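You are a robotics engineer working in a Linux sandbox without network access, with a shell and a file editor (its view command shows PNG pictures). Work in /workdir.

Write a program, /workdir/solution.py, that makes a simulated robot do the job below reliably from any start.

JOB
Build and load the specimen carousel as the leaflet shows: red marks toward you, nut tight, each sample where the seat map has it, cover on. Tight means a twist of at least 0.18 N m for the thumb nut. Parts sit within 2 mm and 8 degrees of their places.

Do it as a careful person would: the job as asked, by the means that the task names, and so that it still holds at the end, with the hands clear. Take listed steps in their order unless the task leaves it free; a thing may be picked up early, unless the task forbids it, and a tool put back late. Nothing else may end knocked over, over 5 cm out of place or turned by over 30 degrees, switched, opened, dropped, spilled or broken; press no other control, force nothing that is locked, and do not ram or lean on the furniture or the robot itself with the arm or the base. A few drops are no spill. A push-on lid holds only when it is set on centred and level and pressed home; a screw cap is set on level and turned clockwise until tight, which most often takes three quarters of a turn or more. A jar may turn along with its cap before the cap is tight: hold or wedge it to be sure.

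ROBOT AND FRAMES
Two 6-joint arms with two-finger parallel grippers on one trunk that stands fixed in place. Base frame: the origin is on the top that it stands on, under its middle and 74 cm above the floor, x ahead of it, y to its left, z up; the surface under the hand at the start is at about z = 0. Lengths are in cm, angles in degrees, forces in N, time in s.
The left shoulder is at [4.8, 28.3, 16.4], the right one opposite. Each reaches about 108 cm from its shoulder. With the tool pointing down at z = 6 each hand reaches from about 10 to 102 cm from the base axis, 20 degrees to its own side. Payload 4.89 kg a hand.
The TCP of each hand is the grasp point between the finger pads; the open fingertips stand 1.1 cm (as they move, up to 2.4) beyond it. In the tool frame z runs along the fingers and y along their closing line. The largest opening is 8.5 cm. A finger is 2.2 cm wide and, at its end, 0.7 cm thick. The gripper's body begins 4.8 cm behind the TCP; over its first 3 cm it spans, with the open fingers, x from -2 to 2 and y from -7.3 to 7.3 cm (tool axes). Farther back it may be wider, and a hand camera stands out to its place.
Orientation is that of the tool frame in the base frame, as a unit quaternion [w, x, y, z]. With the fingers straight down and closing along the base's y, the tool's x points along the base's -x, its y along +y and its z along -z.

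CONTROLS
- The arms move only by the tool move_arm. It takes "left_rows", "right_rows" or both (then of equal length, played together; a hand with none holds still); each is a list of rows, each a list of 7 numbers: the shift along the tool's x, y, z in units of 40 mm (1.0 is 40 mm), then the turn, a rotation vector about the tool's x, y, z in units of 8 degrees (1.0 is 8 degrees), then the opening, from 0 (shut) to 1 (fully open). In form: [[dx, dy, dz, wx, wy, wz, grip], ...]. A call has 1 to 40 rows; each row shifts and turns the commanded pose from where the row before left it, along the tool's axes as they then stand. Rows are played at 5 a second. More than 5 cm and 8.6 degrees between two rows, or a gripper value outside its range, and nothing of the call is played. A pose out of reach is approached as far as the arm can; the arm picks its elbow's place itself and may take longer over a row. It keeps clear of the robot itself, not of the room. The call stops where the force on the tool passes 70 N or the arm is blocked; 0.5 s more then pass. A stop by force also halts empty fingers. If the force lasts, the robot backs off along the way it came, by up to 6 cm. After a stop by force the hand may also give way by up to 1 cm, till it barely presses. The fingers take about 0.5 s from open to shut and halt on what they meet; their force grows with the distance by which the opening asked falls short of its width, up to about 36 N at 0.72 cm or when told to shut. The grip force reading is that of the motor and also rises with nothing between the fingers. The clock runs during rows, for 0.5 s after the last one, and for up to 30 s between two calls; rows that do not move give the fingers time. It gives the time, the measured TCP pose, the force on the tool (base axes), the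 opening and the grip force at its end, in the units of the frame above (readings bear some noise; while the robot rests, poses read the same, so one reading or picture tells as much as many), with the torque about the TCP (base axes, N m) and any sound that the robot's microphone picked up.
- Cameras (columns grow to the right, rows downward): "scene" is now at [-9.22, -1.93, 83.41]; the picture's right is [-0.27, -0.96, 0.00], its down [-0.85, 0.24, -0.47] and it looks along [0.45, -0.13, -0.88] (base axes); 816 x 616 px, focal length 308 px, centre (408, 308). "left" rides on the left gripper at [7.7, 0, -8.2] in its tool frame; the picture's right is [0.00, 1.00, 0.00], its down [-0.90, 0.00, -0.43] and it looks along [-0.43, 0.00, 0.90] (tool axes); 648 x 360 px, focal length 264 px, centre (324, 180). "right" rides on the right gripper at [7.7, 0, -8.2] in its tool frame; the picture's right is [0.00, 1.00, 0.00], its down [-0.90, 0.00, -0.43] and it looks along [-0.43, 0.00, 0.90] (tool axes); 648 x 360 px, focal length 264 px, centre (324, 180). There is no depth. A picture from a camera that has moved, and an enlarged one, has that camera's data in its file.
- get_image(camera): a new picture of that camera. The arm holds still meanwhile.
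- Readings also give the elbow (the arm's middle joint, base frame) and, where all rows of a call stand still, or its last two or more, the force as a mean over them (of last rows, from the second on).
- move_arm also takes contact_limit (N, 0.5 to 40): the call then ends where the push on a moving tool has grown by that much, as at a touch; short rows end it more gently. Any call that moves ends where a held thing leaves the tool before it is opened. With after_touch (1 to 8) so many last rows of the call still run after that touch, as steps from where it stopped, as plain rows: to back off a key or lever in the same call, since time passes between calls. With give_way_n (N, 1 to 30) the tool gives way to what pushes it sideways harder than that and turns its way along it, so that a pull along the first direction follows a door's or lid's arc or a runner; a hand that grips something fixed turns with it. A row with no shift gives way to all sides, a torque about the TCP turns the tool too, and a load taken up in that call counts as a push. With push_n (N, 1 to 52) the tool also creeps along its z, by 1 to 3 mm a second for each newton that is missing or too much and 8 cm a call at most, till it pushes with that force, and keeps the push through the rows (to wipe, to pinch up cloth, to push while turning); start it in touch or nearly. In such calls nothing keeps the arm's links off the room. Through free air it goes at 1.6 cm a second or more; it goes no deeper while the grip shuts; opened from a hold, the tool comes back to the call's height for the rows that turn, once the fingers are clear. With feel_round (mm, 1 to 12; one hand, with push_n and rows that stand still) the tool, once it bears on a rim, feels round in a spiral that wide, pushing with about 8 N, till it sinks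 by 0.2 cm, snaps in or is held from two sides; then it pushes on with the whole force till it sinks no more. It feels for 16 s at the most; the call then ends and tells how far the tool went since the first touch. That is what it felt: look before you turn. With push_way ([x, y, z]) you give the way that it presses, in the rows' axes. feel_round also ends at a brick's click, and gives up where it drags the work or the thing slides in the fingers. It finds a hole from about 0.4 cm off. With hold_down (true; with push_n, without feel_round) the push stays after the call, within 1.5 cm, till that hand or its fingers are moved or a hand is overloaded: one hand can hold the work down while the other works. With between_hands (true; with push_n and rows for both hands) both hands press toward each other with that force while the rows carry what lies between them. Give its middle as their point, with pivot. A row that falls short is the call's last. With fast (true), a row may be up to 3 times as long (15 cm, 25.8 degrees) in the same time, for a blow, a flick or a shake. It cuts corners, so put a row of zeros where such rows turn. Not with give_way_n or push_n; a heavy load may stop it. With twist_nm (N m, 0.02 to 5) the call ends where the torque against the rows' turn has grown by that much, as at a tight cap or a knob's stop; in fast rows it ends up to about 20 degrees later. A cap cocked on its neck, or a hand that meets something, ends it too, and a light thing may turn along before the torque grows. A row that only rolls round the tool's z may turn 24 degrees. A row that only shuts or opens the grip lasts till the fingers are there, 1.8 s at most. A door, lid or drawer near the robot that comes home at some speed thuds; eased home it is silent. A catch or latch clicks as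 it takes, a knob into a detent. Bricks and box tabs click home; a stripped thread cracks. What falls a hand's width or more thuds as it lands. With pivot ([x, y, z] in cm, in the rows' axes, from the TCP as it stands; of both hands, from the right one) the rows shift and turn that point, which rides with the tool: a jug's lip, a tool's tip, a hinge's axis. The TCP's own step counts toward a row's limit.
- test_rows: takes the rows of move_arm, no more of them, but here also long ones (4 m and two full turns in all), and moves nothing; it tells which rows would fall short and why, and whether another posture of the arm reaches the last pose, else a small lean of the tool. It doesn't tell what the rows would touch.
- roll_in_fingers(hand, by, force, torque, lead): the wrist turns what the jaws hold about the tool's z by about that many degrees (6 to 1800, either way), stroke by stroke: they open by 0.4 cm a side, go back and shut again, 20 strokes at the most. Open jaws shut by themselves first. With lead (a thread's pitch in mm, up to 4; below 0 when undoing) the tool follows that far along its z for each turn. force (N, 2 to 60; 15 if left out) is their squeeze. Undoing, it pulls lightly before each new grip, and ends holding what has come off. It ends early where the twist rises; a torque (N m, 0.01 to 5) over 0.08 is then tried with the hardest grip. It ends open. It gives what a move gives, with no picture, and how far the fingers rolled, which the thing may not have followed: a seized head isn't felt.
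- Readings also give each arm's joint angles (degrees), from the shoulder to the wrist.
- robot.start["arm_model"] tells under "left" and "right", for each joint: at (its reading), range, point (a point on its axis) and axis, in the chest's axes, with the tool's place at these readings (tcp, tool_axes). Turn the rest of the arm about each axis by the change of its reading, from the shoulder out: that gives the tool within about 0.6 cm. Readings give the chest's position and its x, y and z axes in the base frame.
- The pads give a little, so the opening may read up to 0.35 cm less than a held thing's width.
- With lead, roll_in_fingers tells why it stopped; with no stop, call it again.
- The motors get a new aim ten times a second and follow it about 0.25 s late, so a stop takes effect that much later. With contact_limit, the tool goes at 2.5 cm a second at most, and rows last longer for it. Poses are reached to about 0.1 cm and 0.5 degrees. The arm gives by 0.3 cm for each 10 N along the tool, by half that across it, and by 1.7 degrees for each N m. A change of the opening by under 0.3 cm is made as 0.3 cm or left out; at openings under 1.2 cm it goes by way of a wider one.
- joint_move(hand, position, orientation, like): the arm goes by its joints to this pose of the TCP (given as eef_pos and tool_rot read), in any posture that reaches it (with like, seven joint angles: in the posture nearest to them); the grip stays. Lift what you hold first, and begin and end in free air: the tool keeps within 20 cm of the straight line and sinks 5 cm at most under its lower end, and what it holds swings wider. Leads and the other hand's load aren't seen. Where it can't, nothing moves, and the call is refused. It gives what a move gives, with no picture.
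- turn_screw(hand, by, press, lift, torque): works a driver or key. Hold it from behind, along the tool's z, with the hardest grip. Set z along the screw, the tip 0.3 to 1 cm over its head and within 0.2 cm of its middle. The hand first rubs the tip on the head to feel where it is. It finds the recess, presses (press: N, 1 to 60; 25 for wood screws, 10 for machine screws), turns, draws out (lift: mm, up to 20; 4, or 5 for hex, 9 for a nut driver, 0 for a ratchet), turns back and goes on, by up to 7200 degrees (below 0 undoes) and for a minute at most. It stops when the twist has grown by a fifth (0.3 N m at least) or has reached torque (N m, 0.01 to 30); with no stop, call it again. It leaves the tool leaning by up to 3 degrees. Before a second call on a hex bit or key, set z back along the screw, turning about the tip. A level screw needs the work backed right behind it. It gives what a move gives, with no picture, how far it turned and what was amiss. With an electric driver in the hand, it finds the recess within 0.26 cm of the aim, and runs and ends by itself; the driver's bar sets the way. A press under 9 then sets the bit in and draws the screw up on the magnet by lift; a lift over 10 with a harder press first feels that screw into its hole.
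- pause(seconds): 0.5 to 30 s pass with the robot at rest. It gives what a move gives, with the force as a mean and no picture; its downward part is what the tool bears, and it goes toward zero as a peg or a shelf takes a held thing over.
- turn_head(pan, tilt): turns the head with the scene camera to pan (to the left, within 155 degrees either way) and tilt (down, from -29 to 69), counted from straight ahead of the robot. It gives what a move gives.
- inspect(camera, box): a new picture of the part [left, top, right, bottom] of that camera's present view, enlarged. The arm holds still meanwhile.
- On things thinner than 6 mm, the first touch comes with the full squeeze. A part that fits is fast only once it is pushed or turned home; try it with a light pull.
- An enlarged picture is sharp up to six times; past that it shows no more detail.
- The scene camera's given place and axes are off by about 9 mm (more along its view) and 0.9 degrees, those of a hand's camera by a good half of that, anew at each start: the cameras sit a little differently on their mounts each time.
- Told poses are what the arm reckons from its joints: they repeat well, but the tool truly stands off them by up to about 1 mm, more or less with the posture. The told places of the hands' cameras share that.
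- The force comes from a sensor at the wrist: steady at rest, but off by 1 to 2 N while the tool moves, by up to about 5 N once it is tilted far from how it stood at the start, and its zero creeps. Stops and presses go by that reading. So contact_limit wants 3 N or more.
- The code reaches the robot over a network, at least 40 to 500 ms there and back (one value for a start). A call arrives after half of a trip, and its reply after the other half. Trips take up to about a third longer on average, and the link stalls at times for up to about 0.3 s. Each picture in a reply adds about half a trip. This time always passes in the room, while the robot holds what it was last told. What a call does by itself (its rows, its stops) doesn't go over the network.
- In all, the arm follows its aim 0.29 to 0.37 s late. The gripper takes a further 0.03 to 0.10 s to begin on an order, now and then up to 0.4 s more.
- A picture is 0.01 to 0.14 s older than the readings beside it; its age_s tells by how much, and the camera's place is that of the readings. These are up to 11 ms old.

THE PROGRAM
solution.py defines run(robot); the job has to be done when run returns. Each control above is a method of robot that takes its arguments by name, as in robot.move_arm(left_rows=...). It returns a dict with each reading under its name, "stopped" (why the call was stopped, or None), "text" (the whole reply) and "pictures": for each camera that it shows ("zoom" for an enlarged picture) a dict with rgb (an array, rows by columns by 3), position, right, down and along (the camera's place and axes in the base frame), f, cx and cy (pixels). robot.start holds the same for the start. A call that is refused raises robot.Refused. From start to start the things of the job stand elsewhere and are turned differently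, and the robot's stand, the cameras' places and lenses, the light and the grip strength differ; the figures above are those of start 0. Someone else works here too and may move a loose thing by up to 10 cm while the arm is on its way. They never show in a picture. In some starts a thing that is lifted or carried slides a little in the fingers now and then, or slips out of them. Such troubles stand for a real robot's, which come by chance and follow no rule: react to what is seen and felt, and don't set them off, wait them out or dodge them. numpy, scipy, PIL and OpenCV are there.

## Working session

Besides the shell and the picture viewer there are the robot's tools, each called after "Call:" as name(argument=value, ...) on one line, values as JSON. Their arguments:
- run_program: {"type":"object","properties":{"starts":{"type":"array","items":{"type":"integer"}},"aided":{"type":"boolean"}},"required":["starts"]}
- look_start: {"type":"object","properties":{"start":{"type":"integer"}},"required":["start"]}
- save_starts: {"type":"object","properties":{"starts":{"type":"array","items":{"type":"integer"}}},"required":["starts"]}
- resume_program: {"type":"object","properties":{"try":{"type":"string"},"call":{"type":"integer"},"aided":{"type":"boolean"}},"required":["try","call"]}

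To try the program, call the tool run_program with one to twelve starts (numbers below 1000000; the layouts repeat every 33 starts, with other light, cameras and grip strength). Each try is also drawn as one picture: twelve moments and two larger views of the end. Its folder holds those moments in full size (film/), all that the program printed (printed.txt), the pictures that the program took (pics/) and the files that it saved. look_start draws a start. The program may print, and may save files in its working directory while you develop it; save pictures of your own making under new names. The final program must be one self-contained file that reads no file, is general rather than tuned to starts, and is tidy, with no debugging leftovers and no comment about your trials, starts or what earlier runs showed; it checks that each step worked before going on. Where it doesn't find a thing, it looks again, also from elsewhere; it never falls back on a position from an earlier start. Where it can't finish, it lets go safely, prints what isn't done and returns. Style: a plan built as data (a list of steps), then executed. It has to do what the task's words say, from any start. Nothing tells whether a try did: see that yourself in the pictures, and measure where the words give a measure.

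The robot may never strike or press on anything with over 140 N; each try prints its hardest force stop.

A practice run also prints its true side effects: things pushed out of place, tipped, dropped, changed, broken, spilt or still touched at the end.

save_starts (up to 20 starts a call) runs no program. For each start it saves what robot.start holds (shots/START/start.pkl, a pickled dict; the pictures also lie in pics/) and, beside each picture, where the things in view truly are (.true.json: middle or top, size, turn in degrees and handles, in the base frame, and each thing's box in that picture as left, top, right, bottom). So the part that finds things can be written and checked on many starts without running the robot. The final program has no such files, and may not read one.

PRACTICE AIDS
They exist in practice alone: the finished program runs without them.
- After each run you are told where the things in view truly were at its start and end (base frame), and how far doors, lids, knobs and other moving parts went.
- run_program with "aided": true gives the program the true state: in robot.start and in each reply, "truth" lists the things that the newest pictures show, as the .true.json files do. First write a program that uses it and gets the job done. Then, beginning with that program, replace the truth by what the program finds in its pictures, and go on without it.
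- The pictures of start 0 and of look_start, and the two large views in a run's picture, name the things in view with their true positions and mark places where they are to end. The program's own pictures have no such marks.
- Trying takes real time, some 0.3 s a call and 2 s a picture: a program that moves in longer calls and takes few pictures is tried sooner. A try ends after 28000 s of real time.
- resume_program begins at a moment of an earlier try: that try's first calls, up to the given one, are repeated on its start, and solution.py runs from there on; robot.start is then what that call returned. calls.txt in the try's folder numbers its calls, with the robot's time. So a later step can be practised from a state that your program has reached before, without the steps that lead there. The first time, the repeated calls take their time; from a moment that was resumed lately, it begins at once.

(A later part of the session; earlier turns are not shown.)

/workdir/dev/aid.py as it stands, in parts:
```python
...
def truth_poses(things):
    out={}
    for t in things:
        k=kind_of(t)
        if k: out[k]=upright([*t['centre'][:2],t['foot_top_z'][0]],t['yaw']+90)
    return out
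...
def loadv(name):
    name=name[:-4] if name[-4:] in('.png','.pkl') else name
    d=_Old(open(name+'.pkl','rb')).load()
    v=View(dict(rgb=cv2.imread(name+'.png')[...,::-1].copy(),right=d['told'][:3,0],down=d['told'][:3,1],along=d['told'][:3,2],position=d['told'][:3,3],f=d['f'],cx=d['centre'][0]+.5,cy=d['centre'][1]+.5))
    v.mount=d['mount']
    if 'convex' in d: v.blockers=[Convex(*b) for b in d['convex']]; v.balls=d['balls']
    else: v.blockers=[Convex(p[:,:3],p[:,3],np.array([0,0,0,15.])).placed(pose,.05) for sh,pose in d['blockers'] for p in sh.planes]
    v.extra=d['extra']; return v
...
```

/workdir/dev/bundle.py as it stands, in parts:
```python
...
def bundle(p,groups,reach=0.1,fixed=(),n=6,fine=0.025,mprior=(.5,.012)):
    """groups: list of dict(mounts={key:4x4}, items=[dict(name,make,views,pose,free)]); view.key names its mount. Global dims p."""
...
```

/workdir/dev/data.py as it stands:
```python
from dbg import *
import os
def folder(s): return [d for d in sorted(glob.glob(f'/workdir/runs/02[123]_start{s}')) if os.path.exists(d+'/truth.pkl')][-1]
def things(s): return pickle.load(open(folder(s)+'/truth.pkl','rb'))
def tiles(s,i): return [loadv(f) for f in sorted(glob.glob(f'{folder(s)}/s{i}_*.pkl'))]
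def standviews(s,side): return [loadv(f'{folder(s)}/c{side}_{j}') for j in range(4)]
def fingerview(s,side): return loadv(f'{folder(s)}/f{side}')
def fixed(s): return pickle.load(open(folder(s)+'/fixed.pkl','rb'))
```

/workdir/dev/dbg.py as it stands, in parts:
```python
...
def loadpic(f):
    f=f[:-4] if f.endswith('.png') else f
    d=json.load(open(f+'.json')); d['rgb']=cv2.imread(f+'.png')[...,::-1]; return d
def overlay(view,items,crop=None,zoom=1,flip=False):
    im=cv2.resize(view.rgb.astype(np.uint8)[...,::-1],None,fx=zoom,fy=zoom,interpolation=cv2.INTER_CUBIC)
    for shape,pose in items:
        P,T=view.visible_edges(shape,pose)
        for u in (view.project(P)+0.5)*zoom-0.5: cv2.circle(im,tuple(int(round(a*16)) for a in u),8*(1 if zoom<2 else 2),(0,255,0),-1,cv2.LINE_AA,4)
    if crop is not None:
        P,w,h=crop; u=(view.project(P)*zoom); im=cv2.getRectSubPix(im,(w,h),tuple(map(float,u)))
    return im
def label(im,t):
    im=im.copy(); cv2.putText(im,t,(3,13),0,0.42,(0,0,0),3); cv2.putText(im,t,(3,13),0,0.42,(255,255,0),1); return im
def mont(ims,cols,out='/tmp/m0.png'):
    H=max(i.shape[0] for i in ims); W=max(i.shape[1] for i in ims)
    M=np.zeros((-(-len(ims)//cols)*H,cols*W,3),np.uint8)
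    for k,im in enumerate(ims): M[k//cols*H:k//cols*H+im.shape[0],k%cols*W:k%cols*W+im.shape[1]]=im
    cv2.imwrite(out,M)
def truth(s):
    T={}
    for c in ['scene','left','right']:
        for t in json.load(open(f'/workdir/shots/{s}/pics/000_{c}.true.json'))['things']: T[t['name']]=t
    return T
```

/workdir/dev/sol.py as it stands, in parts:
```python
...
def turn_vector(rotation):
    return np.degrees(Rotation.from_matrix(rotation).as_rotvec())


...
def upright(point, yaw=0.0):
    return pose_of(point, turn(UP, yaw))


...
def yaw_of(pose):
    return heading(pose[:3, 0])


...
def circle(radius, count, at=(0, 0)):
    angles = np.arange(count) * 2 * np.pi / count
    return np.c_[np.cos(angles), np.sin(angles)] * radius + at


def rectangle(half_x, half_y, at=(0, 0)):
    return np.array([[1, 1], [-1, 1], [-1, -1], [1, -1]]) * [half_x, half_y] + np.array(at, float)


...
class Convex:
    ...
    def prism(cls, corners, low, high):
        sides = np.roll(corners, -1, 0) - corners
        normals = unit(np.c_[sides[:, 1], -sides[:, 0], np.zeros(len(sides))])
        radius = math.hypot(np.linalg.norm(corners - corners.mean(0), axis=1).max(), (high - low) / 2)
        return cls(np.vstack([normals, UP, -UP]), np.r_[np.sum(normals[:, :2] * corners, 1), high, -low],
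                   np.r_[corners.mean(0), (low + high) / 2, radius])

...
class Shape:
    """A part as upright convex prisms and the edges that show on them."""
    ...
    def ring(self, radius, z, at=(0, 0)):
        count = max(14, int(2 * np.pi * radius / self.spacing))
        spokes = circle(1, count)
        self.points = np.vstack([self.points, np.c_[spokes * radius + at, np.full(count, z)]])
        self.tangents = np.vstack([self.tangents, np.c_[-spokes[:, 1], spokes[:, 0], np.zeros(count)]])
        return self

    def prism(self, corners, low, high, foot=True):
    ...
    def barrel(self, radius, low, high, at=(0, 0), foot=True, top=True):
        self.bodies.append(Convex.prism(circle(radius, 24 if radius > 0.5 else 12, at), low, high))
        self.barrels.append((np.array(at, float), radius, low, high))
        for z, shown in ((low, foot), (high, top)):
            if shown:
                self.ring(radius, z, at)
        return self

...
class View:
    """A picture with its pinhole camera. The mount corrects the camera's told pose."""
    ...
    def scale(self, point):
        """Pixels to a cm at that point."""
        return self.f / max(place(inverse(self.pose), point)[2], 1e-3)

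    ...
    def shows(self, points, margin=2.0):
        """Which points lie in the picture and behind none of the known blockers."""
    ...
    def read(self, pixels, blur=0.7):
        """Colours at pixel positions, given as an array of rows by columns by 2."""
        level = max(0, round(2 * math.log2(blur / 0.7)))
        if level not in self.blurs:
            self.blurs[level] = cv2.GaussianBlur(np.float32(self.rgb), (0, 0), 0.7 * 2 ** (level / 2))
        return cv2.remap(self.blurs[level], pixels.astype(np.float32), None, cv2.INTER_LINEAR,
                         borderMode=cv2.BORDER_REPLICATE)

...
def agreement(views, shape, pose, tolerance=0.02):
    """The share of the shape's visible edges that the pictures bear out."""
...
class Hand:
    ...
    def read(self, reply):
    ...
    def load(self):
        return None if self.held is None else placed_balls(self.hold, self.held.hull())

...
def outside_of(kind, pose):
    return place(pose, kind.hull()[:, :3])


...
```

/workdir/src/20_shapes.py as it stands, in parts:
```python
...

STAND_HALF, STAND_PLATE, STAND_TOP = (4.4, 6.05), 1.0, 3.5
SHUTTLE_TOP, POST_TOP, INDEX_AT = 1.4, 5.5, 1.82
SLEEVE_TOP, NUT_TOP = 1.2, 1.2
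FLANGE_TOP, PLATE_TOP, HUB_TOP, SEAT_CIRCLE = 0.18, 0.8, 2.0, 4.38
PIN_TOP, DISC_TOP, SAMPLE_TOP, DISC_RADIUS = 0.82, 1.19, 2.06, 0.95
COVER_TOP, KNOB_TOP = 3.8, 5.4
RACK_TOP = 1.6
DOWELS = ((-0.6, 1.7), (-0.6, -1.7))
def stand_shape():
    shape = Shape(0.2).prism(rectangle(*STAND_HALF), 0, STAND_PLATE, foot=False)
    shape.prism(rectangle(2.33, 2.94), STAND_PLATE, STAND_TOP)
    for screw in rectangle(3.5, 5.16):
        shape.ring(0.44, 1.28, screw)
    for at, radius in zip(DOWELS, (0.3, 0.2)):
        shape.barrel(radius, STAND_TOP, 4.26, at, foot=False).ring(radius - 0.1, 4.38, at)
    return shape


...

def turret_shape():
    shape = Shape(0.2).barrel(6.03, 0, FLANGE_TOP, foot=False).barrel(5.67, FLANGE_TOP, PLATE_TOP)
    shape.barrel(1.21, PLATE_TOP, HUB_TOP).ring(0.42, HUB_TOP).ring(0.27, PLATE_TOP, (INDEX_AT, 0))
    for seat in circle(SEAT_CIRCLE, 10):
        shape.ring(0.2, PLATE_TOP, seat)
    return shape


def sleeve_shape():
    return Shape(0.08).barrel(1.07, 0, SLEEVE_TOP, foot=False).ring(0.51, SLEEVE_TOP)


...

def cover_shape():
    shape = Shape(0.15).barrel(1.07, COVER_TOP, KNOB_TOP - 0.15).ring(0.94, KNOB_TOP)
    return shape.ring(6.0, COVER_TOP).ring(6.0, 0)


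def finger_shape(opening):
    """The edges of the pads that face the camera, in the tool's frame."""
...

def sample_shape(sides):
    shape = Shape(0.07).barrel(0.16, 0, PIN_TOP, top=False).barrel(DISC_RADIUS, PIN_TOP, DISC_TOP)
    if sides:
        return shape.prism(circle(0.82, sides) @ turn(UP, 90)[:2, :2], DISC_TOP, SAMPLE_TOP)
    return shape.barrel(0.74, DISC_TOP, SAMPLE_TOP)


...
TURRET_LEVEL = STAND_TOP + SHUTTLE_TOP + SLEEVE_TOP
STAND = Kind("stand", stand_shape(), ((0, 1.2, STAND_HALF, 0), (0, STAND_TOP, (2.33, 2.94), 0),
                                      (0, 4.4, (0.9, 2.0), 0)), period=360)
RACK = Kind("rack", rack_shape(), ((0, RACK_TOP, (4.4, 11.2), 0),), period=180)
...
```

View /tmp/m0.png

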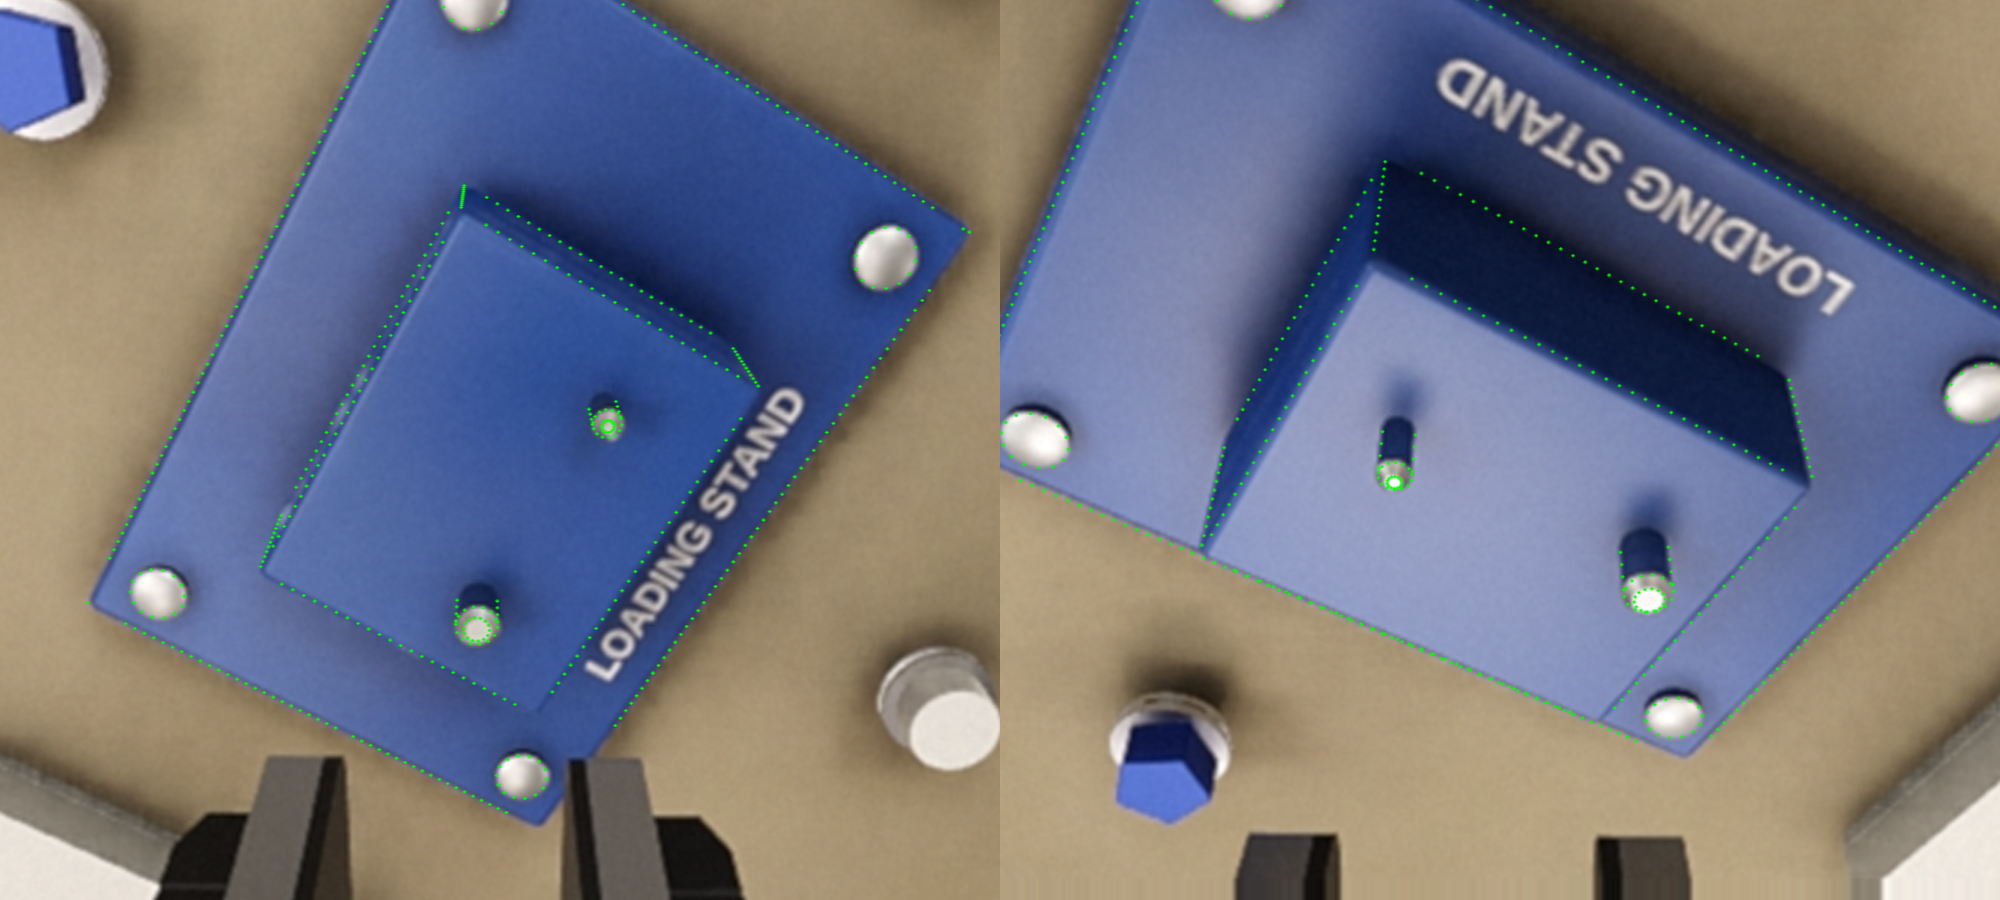

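```bash
cd /workdir && python3 - <<'EOF'
f='/workdir/src/20_shapes.py'; s=open(f).read()
s=s.replace('STAND_HALF, STAND_PLATE, STAND_TOP = (4.4, 6.05), 1.0, 3.5','STAND_HALF, STAND_PLATE, STAND_TOP, DOWEL_TOP = (4.45, 6.12), 1.0, 3.5, 4.5')
s=s.replace('rectangle(2.33, 2.94), STAND_PLATE, STAND_TOP)','rectangle(2.36, 2.95), STAND_PLATE, STAND_TOP - 0.03)').replace('rectangle(3.5, 5.16)','rectangle(3.5, 5.2)').replace('0.44, 1.28, screw','0.44, 1.25, screw')
s=s.replace('''zip(DOWELS, (0.3, 0.2)):
        shape.barrel(radius, STAND_TOP, 4.26, at, foot=False).ring(radius - 0.1, 4.38, at)''','''zip(DOWELS, (0.29, 0.19)):
        shape.barrel(radius, STAND_TOP, DOWEL_TOP - 0.11, at, foot=False).ring(radius - 0.11, DOWEL_TOP, at)''')
s=s.replace('(0, STAND_TOP, (2.33, 2.94), 0)','(0, STAND_TOP, (2.4, 3.0), 0)').replace('(0, 4.4, (0.9, 2.0), 0)','(0, DOWEL_TOP, (0.9, 2.0), 0)')
open(f,'w').write(s)
EOF
export OMP_NUM_THREADS=1 OPENBLAS_NUM_THREADS=1; python3 dev/cal.py; ls runs/007_start0/*png | xargs -n1 basename | tr '\n' ' '; ls runs/01[1478]_start0/*.pkl | sed 's/runs.//;s/_start0//;s/.pkl//' | tr '\n' ' '
```

```text
right mount,rot,stand err,yaw,agree,finger
 [-0.08 -0.07  0.03 -0.03  0.    0.14  0.   -0.   -0.14  0.79  0.76  0.79  0.72 -0.04 -0.    0.04] 
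 [0.3  0.33 0.78 0.32 0.33 0.35 0.03 0.03 0.15 0.05 0.02 0.03 0.04 0.03 0.02 0.06] 
 [0.53 0.75 1.75 0.73 0.73 1.02 0.1  0.06 0.38 0.2  0.05 0.07 0.1  0.07 0.06 0.17]
left mount,rot,stand err,yaw,agree,finger
 [-0.02  0.02 -0.13  0.06  0.03 -0.2  -0.01 -0.01  0.17  0.65  0.79  0.79  0.74 -0.05  0.01  0.07] 
 [0.35 0.34 0.61 0.31 0.3  0.33 0.03 0.04 0.13 0.27 0.04 0.03 0.03 0.03 0.02 0.04] 
 [0.69 0.78 1.56 0.65 0.65 0.9  0.08 0.12 0.5  0.65 0.09 0.07 0.07 0.06 0.05 0.08]
alumina_right_0.png alumina_right_1.png alumina_right_2.png alumina_right_3.png alumina_right_4.png alumina_right_5.png alumina_right_6.png azurite_right_0.png azurite_right_1.png azurite_right_2.png azurite_right_3.png azurite_right_4.png azurite_right_5.png azurite_right_6.png beam_left_0.png beam_left_1.png beam_left_2.png block_left_0.png block_left_1.png block_left_2.png block_left_3.png dust_left_0.png dust_left_1.png dust_left_2.png dust_left_3.png film.png fluorite_right_0.png fluorite_right_1.png fluorite_right_2.png fluorite_right_3.png garnet_left_0.png garnet_left_1.png garnet_left_2.png graphite_right_0.png graphite_right_1.png graphite_right_2.png graphite_right_3.png height_right_0.png height_right_1.png height_right_2.png height_right_3.png height_right_4.png height_right_5.png height_right_6.png malachite_left_0.png malachite_left_1.png malachite_left_2.png rhodonite_right_0.png rhodonite_right_1.png rhodonite_right_2.png rhodonite_right_3.png stage_right_0.png stage_right_1.png stage_right_2.png stage_right_3.png stand_left_0.png stand_left_1.png stand_left_2.png stand_left_3.png stand_left_4.png stand_right_0.png stand_right_1.png stand_right_2.png stand_right_3.png stand_right_4.png stand_right_5.png stand_right_6.png stub_right_0.png stub_right_1.png stub_right_2.png stub_right_3.png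 sulphur_left_0.png sulphur_left_1.png sulphur_left_2.png thumb_right_0.png thumb_right_1.png thumb_right_2.png thumb_right_3.png 011/shuttle_done 011/shuttle_hold 011/shuttle_hold2 011/shuttle_pick 011/shuttle_target 011/sleeve_done 011/sleeve_hold 011/sleeve_hold2 011/sleeve_pick 011/sleeve_target 011/thumb_hold 011/thumb_hold2 011/thumb_pick 011/thumb_target 011/turret_done 011/turret_hold 011/turret_hold2 011/turret_pick 011/turret_target 014/shuttle_done 014/shuttle_hold 014/shuttle_in 014/shuttle_pick 014/shuttle_target 014/sleeve_done 014/sleeve_hold 014/sleeve_in 014/sleeve_pick 014/sleeve_target 014/turret_pick 017/nut0 017/nut1 017/nut2 017/shuttle_done 017/shuttle_hold 017/shuttle_in 017/shuttle_pick 017/shuttle_target 017/sleeve_done 017/sleeve_hold 017/sleeve_in 017/sleeve_pick 017/sleeve_target 017/thumb_hold 017/thumb_in 017/thumb_pick 017/thumb_target 017/turret_done 017/turret_hold 017/turret_in 017/turret_pick 017/turret_target 018/alumina_done 018/alumina_hold 018/alumina_in 018/alumina_pick 018/alumina_target 018/azurite_done 018/azurite_hold 018/azurite_in 018/azurite_pick 018/azurite_target 018/cover_done 018/cover_hold 018/cover_in 018/cover_pick 018/cover_target 018/graphite_done 018/graphite_hold 018/graphite_in 018/graphite_pick 018/graphite_target 018/pulled 018/rhodonite_done 018/rhodonite_hold 018/rhodonite_in 018/rhodonite_pick 018/rhodonite_target 
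```

```bash
cd /workdir && cat > dev/m3.py <<'EOF'
from bundle import *
R=pickle.load(open('/workdir/dev/cal.pkl','rb'))
D='/workdir/runs/007_start0/'
mounts={k:R[0,k][0] for k in ('right','left')}
def views(n,ks=None):
    out=[]
    for f in sorted(glob.glob(D+n+'_*png')):
        if ks is not None and int(f[-5]) not in ks: continue
        key=f.split('_')[-2]; v=View(loadpic(f)); v.mount=mounts[key]; v.key=key; out.append(v)
    return out
def stand(p): return STAND.shape
def shuttle(p):
    s=Shape(0.12).prism(rectangle(p['hx'],p['hy'],(p['ho'],0)),0,p['hh'],foot=False)
    s.ring(p['h1'],p['hh'],(p['hpx'],p['hpy'])).ring(p['h2'],p['hh'],(p['hpx'],-p['hpy']))
    s.barrel(p['pr'],p['hh'],p['pt']-.15,foot=False,top=False).ring(p['ptr'],p['pt'])
    return s.barrel(p['ir'],p['hh'],p['it']-.15,(p['ix'],0),foot=False,top=False).ring(p['itr'],p['it'],(p['ix'],0))
def turret(p):
    s=Shape(0.2).barrel(p['fr'],0,p['fh'],foot=False).barrel(p['tr'],p['fh'],p['th']).barrel(p['ur'],p['th'],p['uh'])
    for a in circle(p['seat'],10): s.ring(p['seatr'],p['th'],a)
    return s.ring(p['uhole'],p['uh']).ring(p['ihole'],p['th'],(p['tix'],0))
def sleeve(p): return Shape(.08).barrel(p['slr'],0,p['slh'],foot=False).ring(p['slc'],p['slh'])
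def nut(p): return Shape(.08).barrel(p['nr'],0,p['nh']-.1,foot=False,top=False).ring(p['ntr'],p['nh']).ring(p['nc'],p['nh'])
def sample(n,name):
    def make(p):
        s=Shape(.07).barrel(p['pin'],0,p['d0'],top=False).barrel(p['dr'],p['d0'],p['d1'])
        return s.prism(circle(p['c'+name],n),p['d1'],p['top']) if n else s.barrel(p['c'+name],p['d1'],p['top'])
    return make
def cover(p): return Shape(.15).barrel(p['kr'],p['ch'],p['kt']-.15).ring(p['ktr'],p['kt']).ring(p['cr'],p['ch']).ring(p['cr2'],0)
def block(p):
    s=Shape(.3).prism(rectangle(p['wx'],p['wy']),0,p['wh'],foot=False)
    for x in (-1,1):
        for y in range(-2,3): s.ring(p['whr'],p['wh'],(x*p['whx'],y*p['why']))
    return s
p=pickle.load(open('/workdir/dev/dims.pkl','rb'))[0]; p['cr2']=6; p={k:v for k,v in p.items() if k not in 'bx by bh kx ky kh sr sz sx sy r1 r2 ph c px py t1 t2 fz fy ft fs fx fcx fcz fl'.split()}
T={n.split()[0]:t for n,t in truth(0).items()}
def tp(n,o=0): return upright(T[n]['centre'][:2]+[0],T[n]['yaw']+o)
if __name__=='__main__':
  items=[dict(name='stand',make=stand,views=[v for i,v in enumerate(views('stand')) if i<9],pose=upright([25.5,-4.5,0])),
   dict(name='shuttle',make=shuttle,views=views('stage'),pose=tp('stage',90)),dict(name='turret',make=turret,views=views('stub'),pose=tp('stub',90)),
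   dict(name='sleeve',make=sleeve,views=views('height',range(3)),pose=tp('height')),dict(name='nut',make=nut,views=views('thumb'),pose=tp('thumb')),
   dict(name='cover',make=cover,views=views('dust'),pose=tp('dust')),dict(name='block',make=block,views=views('block'),pose=upright([26.5,17,0]))]
  for n,k,ks in [('azurite',5,range(4)),('alumina',0,range(4)),('graphite',0,None),('rhodonite',4,None),('fluorite',6,None),('sulphur',5,(0,1)),('beam',0,(0,1)),('garnet',6,(0,1))]:
    items.append(dict(name=n,make=sample(k,n),views=views(n,ks),pose=tp(n,0 if k==6 else 90)))
  for g in items[1:]: g['pose']=fit(g['views'],g['make'](p),g['pose'],0.2)
  G=dict(mounts=mounts,items=items)
  p=bundle(p,[G],0.12,n=14,fine=.02)
  for k,m in mounts.items(): print(k,m[:3,3],turn_vector(m[:3,:3]),R[0,k][0][:3,3],turn_vector(R[0,k][0][:3,:3]))
  for g in items: print(' ',g['name'],g['pose'][:3,3],round(yaw_of(g['pose']),2),[round(agreement([v],g['make'](p),g['pose']),2) for v in g['views']])
  pickle.dump(p,open('/workdir/dev/dims2.pkl','wb'))
  mont([overlay(items[i]['views'][k],[(items[i]['make'](p),items[i]['pose'])],(items[i]['pose'][:3,3]+UP,900,640),2) for i,k in ((2,0),(2,2),(5,0),(5,2))],2)
EOF
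export OMP_NUM_THREADS=1 OPENBLAS_NUM_THREADS=1; time python3 dev/m3.py
```

```text
hx=2.309 hy=2.706 ho=-0.014 hh=1.433 h1=0.343 h2=0.236 hpx=-0.626 hpy=1.696 pr=0.396 pt=5.570 ptr=0.303 ir=0.195 it=3.639 ix=1.849 itr=0.079 fr=6.035 fh=0.171 tr=5.731 th=0.709 ur=1.218 uh=1.984 seat=4.302 seatr=0.161 uhole=0.420 ihole=0.294 tix=1.747 slr=1.071 slh=1.224 slc=0.514 nr=1.338 nh=1.230 ntr=1.222 nc=0.463 pin=0.162 d0=0.830 d1=1.200 dr=0.953 top=2.074 kr=1.085 ch=3.834 kt=5.519 ktr=0.948 cr=5.996 wx=4.421 wy=11.229 wh=1.676 whr=0.177 whx=2.297 why=4.490 cazurite=0.811 calumina=0.746 cgraphite=0.734 crhodonite=0.816 cfluorite=0.824 csulphur=0.865 cbeam=0.769 cgarnet=0.818 cr2=5.949
right [0.234 0.257 0.349] [ 0.256 -0.18  -0.512] [0.25  0.349 0.473] [ 0.295 -0.313 -0.369]
left [-0.129 -0.028  0.124] [ 0.506 -0.417 -0.184] [-0.218  0.     0.334] [ 0.491 -0.176 -0.501]
  stand [25.418 -4.523  0.   ] -0.21 [0.74, 0.52, 0.54, 0.38, 0.64, 0.7, 0.54, 0.61, 0.48]
  shuttle [ 30.851 -23.912   0.001] 174.21 [0.86, 0.83, 0.58, 0.8]
  turret [ 27.164 -39.764   0.001] 78.74 [0.7, 0.58, 0.53, 0.68]
  sleeve [ 23.422 -14.762   0.   ] -153.99 [0.91, 0.96, 0.93]
  nut [ 41.004 -18.019   0.   ] 46.98 [0.86, 0.67, 0.95, 0.69]
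  cover [39.476 15.061 -0.   ] -88.74 [0.61, 0.56, 0.59, 0.5]
  block [26.408 16.966  0.   ] -0.4 [0.96, 0.85, 0.92, 0.93]
  azurite [33.8   -5.775  0.   ] -37.01 [0.84, 0.81, 0.73, 0.59]
  alumina [16.497 -4.12   0.   ] 118.92 [0.88, 0.82, 0.55, 0.76]
  graphite [ 44.082 -13.392   0.001] 72.9 [0.82, 0.79, 0.86, 0.69]
  rhodonite [42.459 -8.778  0.002] -0.37 [0.65, 0.82, 0.88, 0.86]
  fluorite [40.809  0.065  0.001] 96.93 [0.82, 0.84, 0.66, 0.45]
  sulphur [15.483 18.619  0.   ] -117.7 [0.35, 0.56]
  beam [18.717 30.889  0.   ] -98.0 [0.27, 0.31]
  garnet [ 8.85   8.554 -0.001] 59.15 [0.8, 0.69]
real	0m6.592s
user	0m6.359s
sys	0m0.224s
```

View /tmp/m0.png

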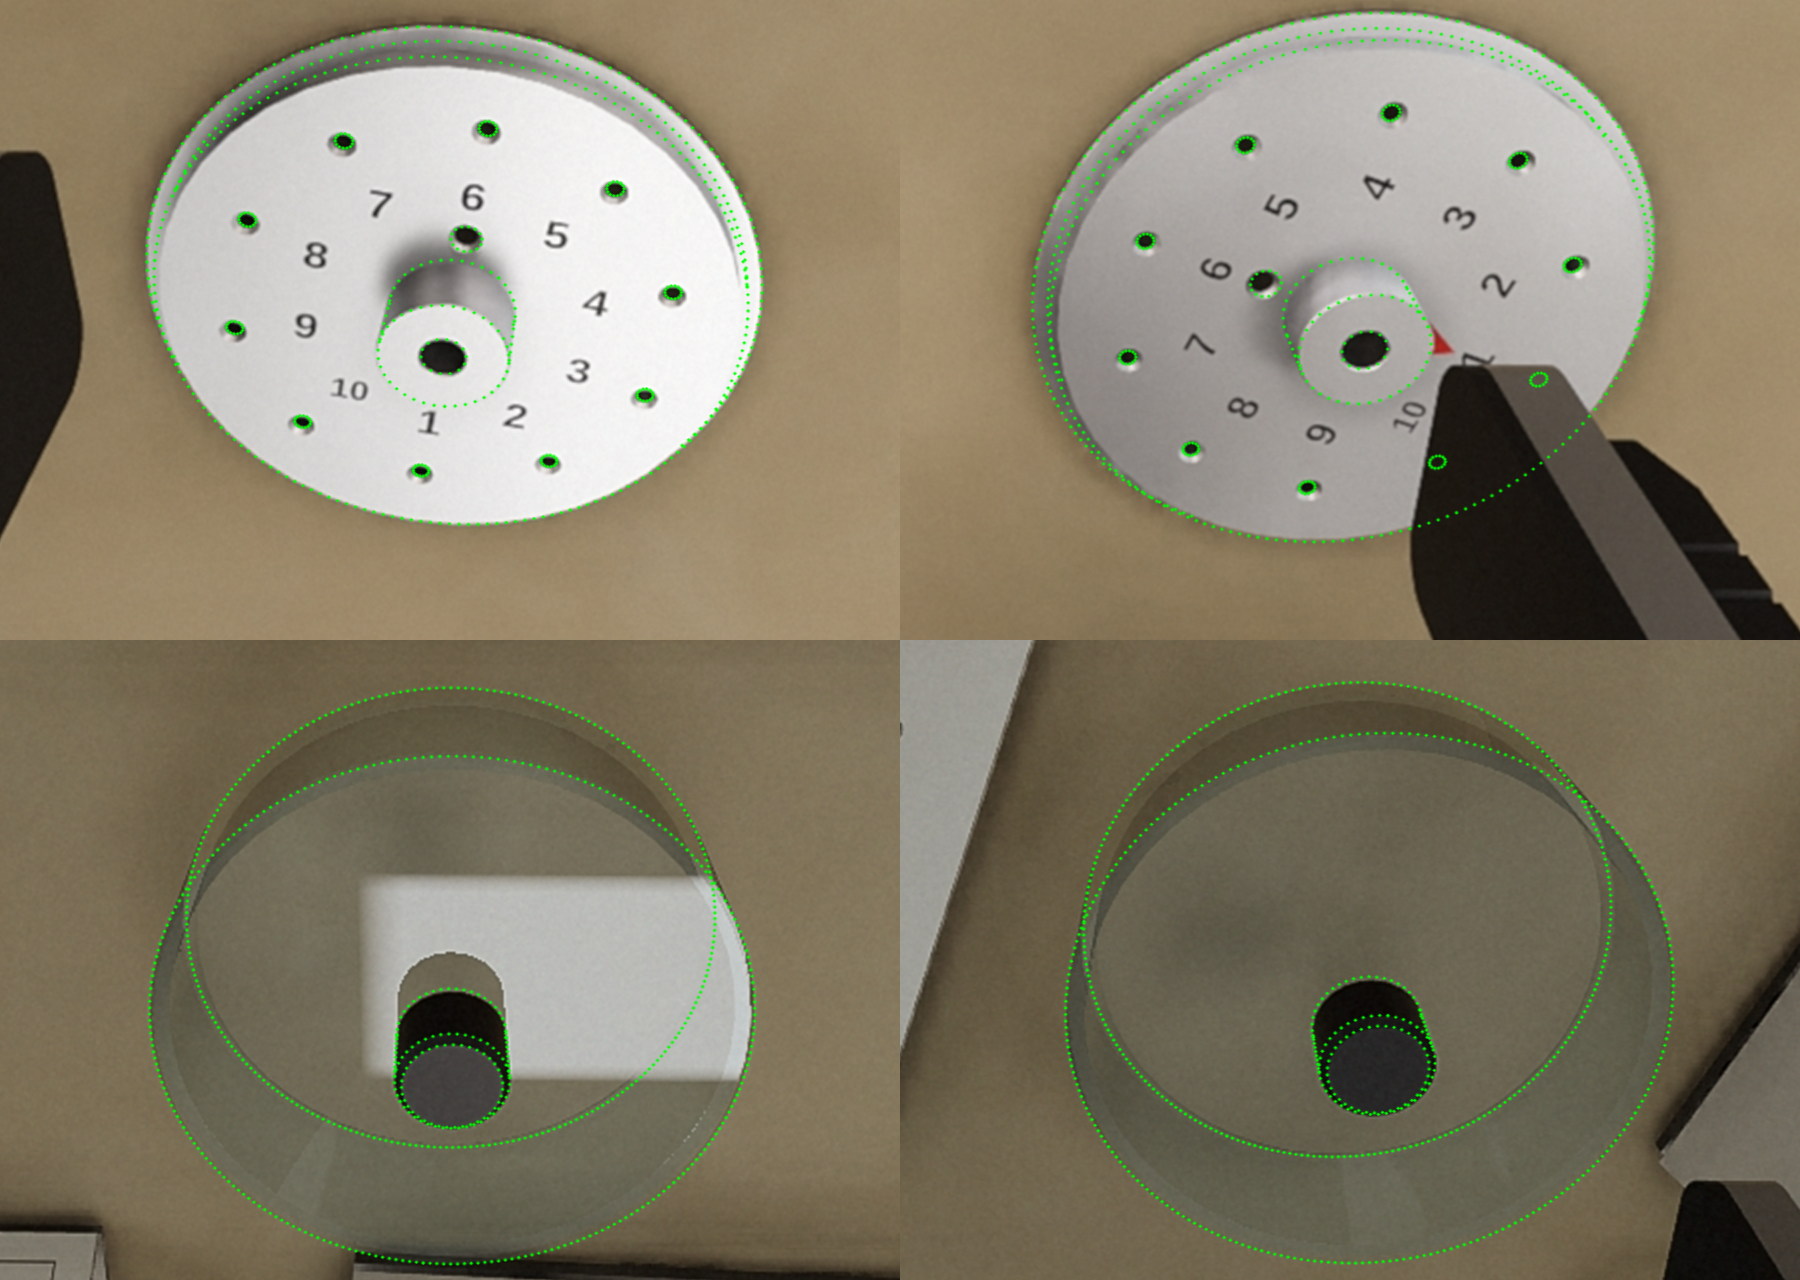

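```bash
cd /workdir && cat > dev/m4.py <<'EOF'
from m3 import *
def turret(p):
    s=Shape(0.2).barrel(p['fr'],0,p['fh'],foot=False).barrel(p['tr'],p['fh'],p['th']-.12,top=False).ring(p['ttr'],p['th']).barrel(p['ur'],p['th'],p['uh']-.06,top=False).ring(p['utr'],p['uh'])
    for a in circle(p['seat'],10): s.ring(p['seatr'],p['sz'],a).ring(p['seato'],p['th'],a)
    return s.ring(p['uhole'],p['uh']).ring(p['ihole'],p['iz'],(p['tix'],0)).ring(p['iholeo'],p['th'],(p['tix'],0))
def cover(p): return Shape(.15).barrel(p['kr'],p['ch'],p['kt']-.15,top=False).ring(p['ktr'],p['kt']).ring(p['cr'],p['ch']).ring(p['cr2'],0).ring(p['ci'],0).ring(p['ci'],p['ciz'])
p=pickle.load(open('/workdir/dev/dims2.pkl','rb')); p={k:p[k] for k in 'fr fh ur uh uhole kr ch kt ktr cr cr2'.split()}
p.update(tr=5.7,th=.8,ttr=5.55,utr=1.15,seat=4.3,seatr=.17,sz=.68,seato=.28,ihole=.22,iz=.7,iholeo=.32,tix=1.8,ci=5.72,ciz=3.65)
Gs=[]
for s in range(33):
    T=truth_poses(things(s).values()); items=[]
    for i in (2,3):
        V=tiles(s,i); side=V[0].extra[0]
        for v in V: v.key=side; v.mount=R[s,side][0]
        for k,mk in ((TURRET,turret),(COVER,cover)):
            if k not in T: continue
            W=[v for v in V if v.shows(outside_of(k,T[k])).mean()>.3]
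            if W and W[0].scale(T[k][:3,3])>17: items.append(dict(name=k.name,make=mk,views=W,pose=fit(W,mk(p),T[k],.3),w=.4))
    if items: Gs.append(dict(mounts={k:R[s,k][0] for k in ('right','left')},items=items))
items=[dict(name='turret',make=turret,views=[v],pose=upright([27.164,-39.764,0],78.7)) for v in views('stub')]+[dict(name='cover',make=cover,views=[v],pose=upright([39.476,15.06,0])) for v in views('dust')]
for n in ['011_start0/turret_pick','014_start0/turret_pick','017_start0/turret_pick','018_start0/cover_pick']:
    v=loadv('/workdir/runs/'+n); v.key='right' if np.allclose(v.mount,pickle.load(open('/workdir/dev/dims.pkl','rb'))[1]['right']) else 'left'; v.mount=mounts[v.key]; mk=turret if 'tur' in n else cover
    items.append(dict(name=n,make=mk,views=[v],pose=v.extra['pose'],free=[1,1,.1,1e-7,1e-7,.1]))
for g in items: g['pose']=fit(g['views'],g['make'](p),g['pose'],.3)
G=dict(mounts=mounts,items=items); print(len(Gs))
p=bundle(p,[G]+Gs,0.06,n=10,fine=.02,mprior=(1e-6,1e-7),fixed=['th'])
for g in items: print(' ',g['name'],g['pose'][:3,3],round(yaw_of(g['pose']),2),[round(agreement([v],g['make'](p),g['pose']),2) for v in g['views']])
mont([overlay(items[i]['views'][0],[(items[i]['make'](p),items[i]['pose'])],(items[i]['pose'][:3,3]+UP,900,640),2) for i in (0,1,10,11)],2)
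EOF
export OMP_NUM_THREADS=1 OPENBLAS_NUM_THREADS=1; time python3 dev/m4.py
```

```text
31
fr=6.025 fh=0.163 ur=1.243 uh=1.965 uhole=0.429 kr=1.080 ch=3.660 kt=5.365 ktr=0.956 cr=6.003 cr2=6.005 tr=5.737 ttr=5.588 utr=1.213 seat=4.295 seatr=0.170 sz=0.683 seato=0.247 ihole=0.232 iz=0.674 iholeo=0.304 tix=1.848 ci=5.660 ciz=3.460
  turret [ 27.09  -39.831   0.   ] 78.61 [0.83]
  turret [ 27.06  -39.894   0.   ] 78.6 [0.72]
  turret [ 27.059 -39.703  -0.   ] 78.54 [0.66]
  turret [ 27.22  -39.805   0.   ] 78.61 [0.83]
  cover [39.607 15.103 -0.   ] -0.06 [0.58]
  cover [39.723 15.123 -0.   ] -0.19 [0.48]
  cover [39.556 14.951 -0.   ] -0.03 [0.63]
  cover [39.511 15.227 -0.   ] -0.28 [0.56]
  011_start0/turret_pick [ 27.336 -39.826  -0.027] 78.61 [0.77]
  014_start0/turret_pick [ 27.276 -39.905  -0.007] 78.79 [0.75]
  017_start0/turret_pick [ 27.286 -39.882  -0.027] 78.72 [0.76]
  018_start0/cover_pick [39.745 15.11   0.009] 1.86 [0.57]
real	0m13.976s
user	0m13.302s
sys	0m0.414s
```

View /tmp/m0.png

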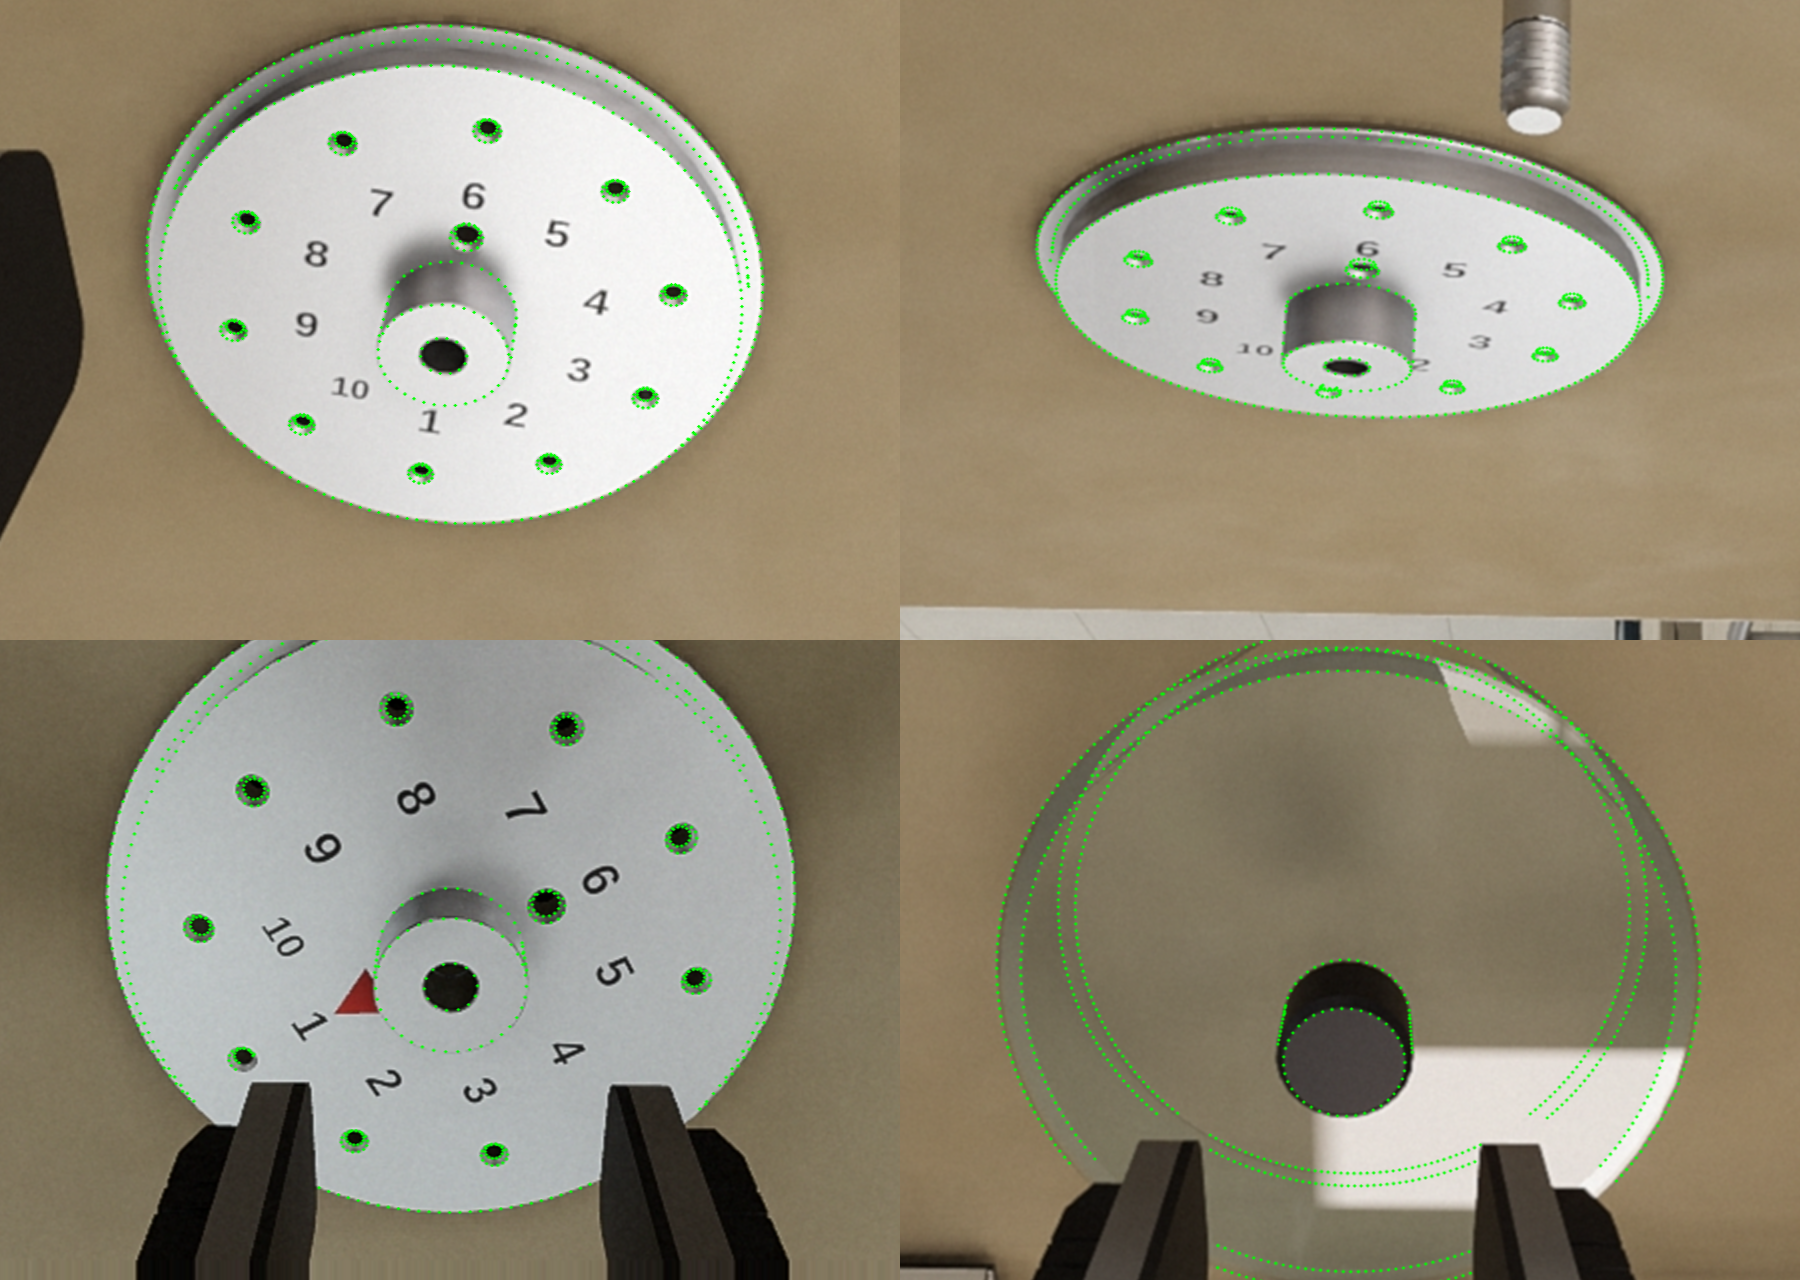

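```bash
cd /workdir && python3 - <<'EOF'
f='/workdir/src/20_shapes.py'; s=open(f).read()
s=s.replace('SHUTTLE_TOP, POST_TOP, INDEX_AT = 1.4, 5.5, 1.82','SHUTTLE_TOP, POST_TOP, INDEX_AT = 1.4, 5.5, 1.85')
s=s.replace('= 0.18, 0.8, 2.0, 4.38','= 0.17, 0.8, 2.0, 4.3').replace('COVER_TOP, KNOB_TOP = 3.8, 5.4','COVER_TOP, KNOB_TOP = 3.7, 5.4')
a=s.index('def turret_shape'); b=s.index('def sleeve_shape')
s=s[:a]+'''def turret_shape():
    shape = Shape(0.2).barrel(6.02, 0, FLANGE_TOP, foot=False).barrel(5.6, FLANGE_TOP, PLATE_TOP)
    shape.barrel(1.22, PLATE_TOP, HUB_TOP).ring(0.43, HUB_TOP)
    for at, bore in [((INDEX_AT, 0), 0.23)] + [(seat, 0.17) for seat in circle(SEAT_CIRCLE, 10)]:
        shape.ring(bore + 0.08, PLATE_TOP, at).ring(bore, PLATE_TOP - 0.12, at, hidden=False)
    return shape


'''+s[b:]
a=s.index('def cover_shape'); b=s.index('def sample_shape')
s=s[:a]+'''def cover_shape():
    shape = Shape(0.15).barrel(1.08, COVER_TOP, KNOB_TOP - 0.15, top=False).ring(0.95, KNOB_TOP)
    return shape.ring(6.0, COVER_TOP).ring(6.0, 0).ring(5.66, 0)


'''+s[b:]
open(f,'w').write(s)
EOF
grep -n "def edges" -A22 src/10_geom.py | head -5
cat > /tmp/a.py <<'EOF'
import sys; sys.path.insert(0,'/workdir/dev')
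import cv2,glob,numpy as np
from data import folder,label,mont
ims=[]
for s in range(33):
    for f in sorted(glob.glob(folder(s)+'/near_*_0.png')):
        for j in '01':
            im=cv2.imread(f[:-5]+j+'.png'); ims.append(label(cv2.resize(im[20:340,164:484],(160,160),interpolation=cv2.INTER_AREA),f"{s} {f.split('near_')[1][:5]}"))
print(len(ims)); mont(ims,12)
EOF
sed -i 's/, at, hidden=False)/, at)/' src/20_shapes.py; python3 /tmp/a.py
```

```text
168:    def edges(self, eye):
169-        """The edge points that show from eye, and their directions, with the outlines of round parts."""
170-        points, tangents = [self.points], [self.tangents]
171-        for at, radius, low, high in self.barrels:
172-            count = int((high - low) / self.spacing)
68
```

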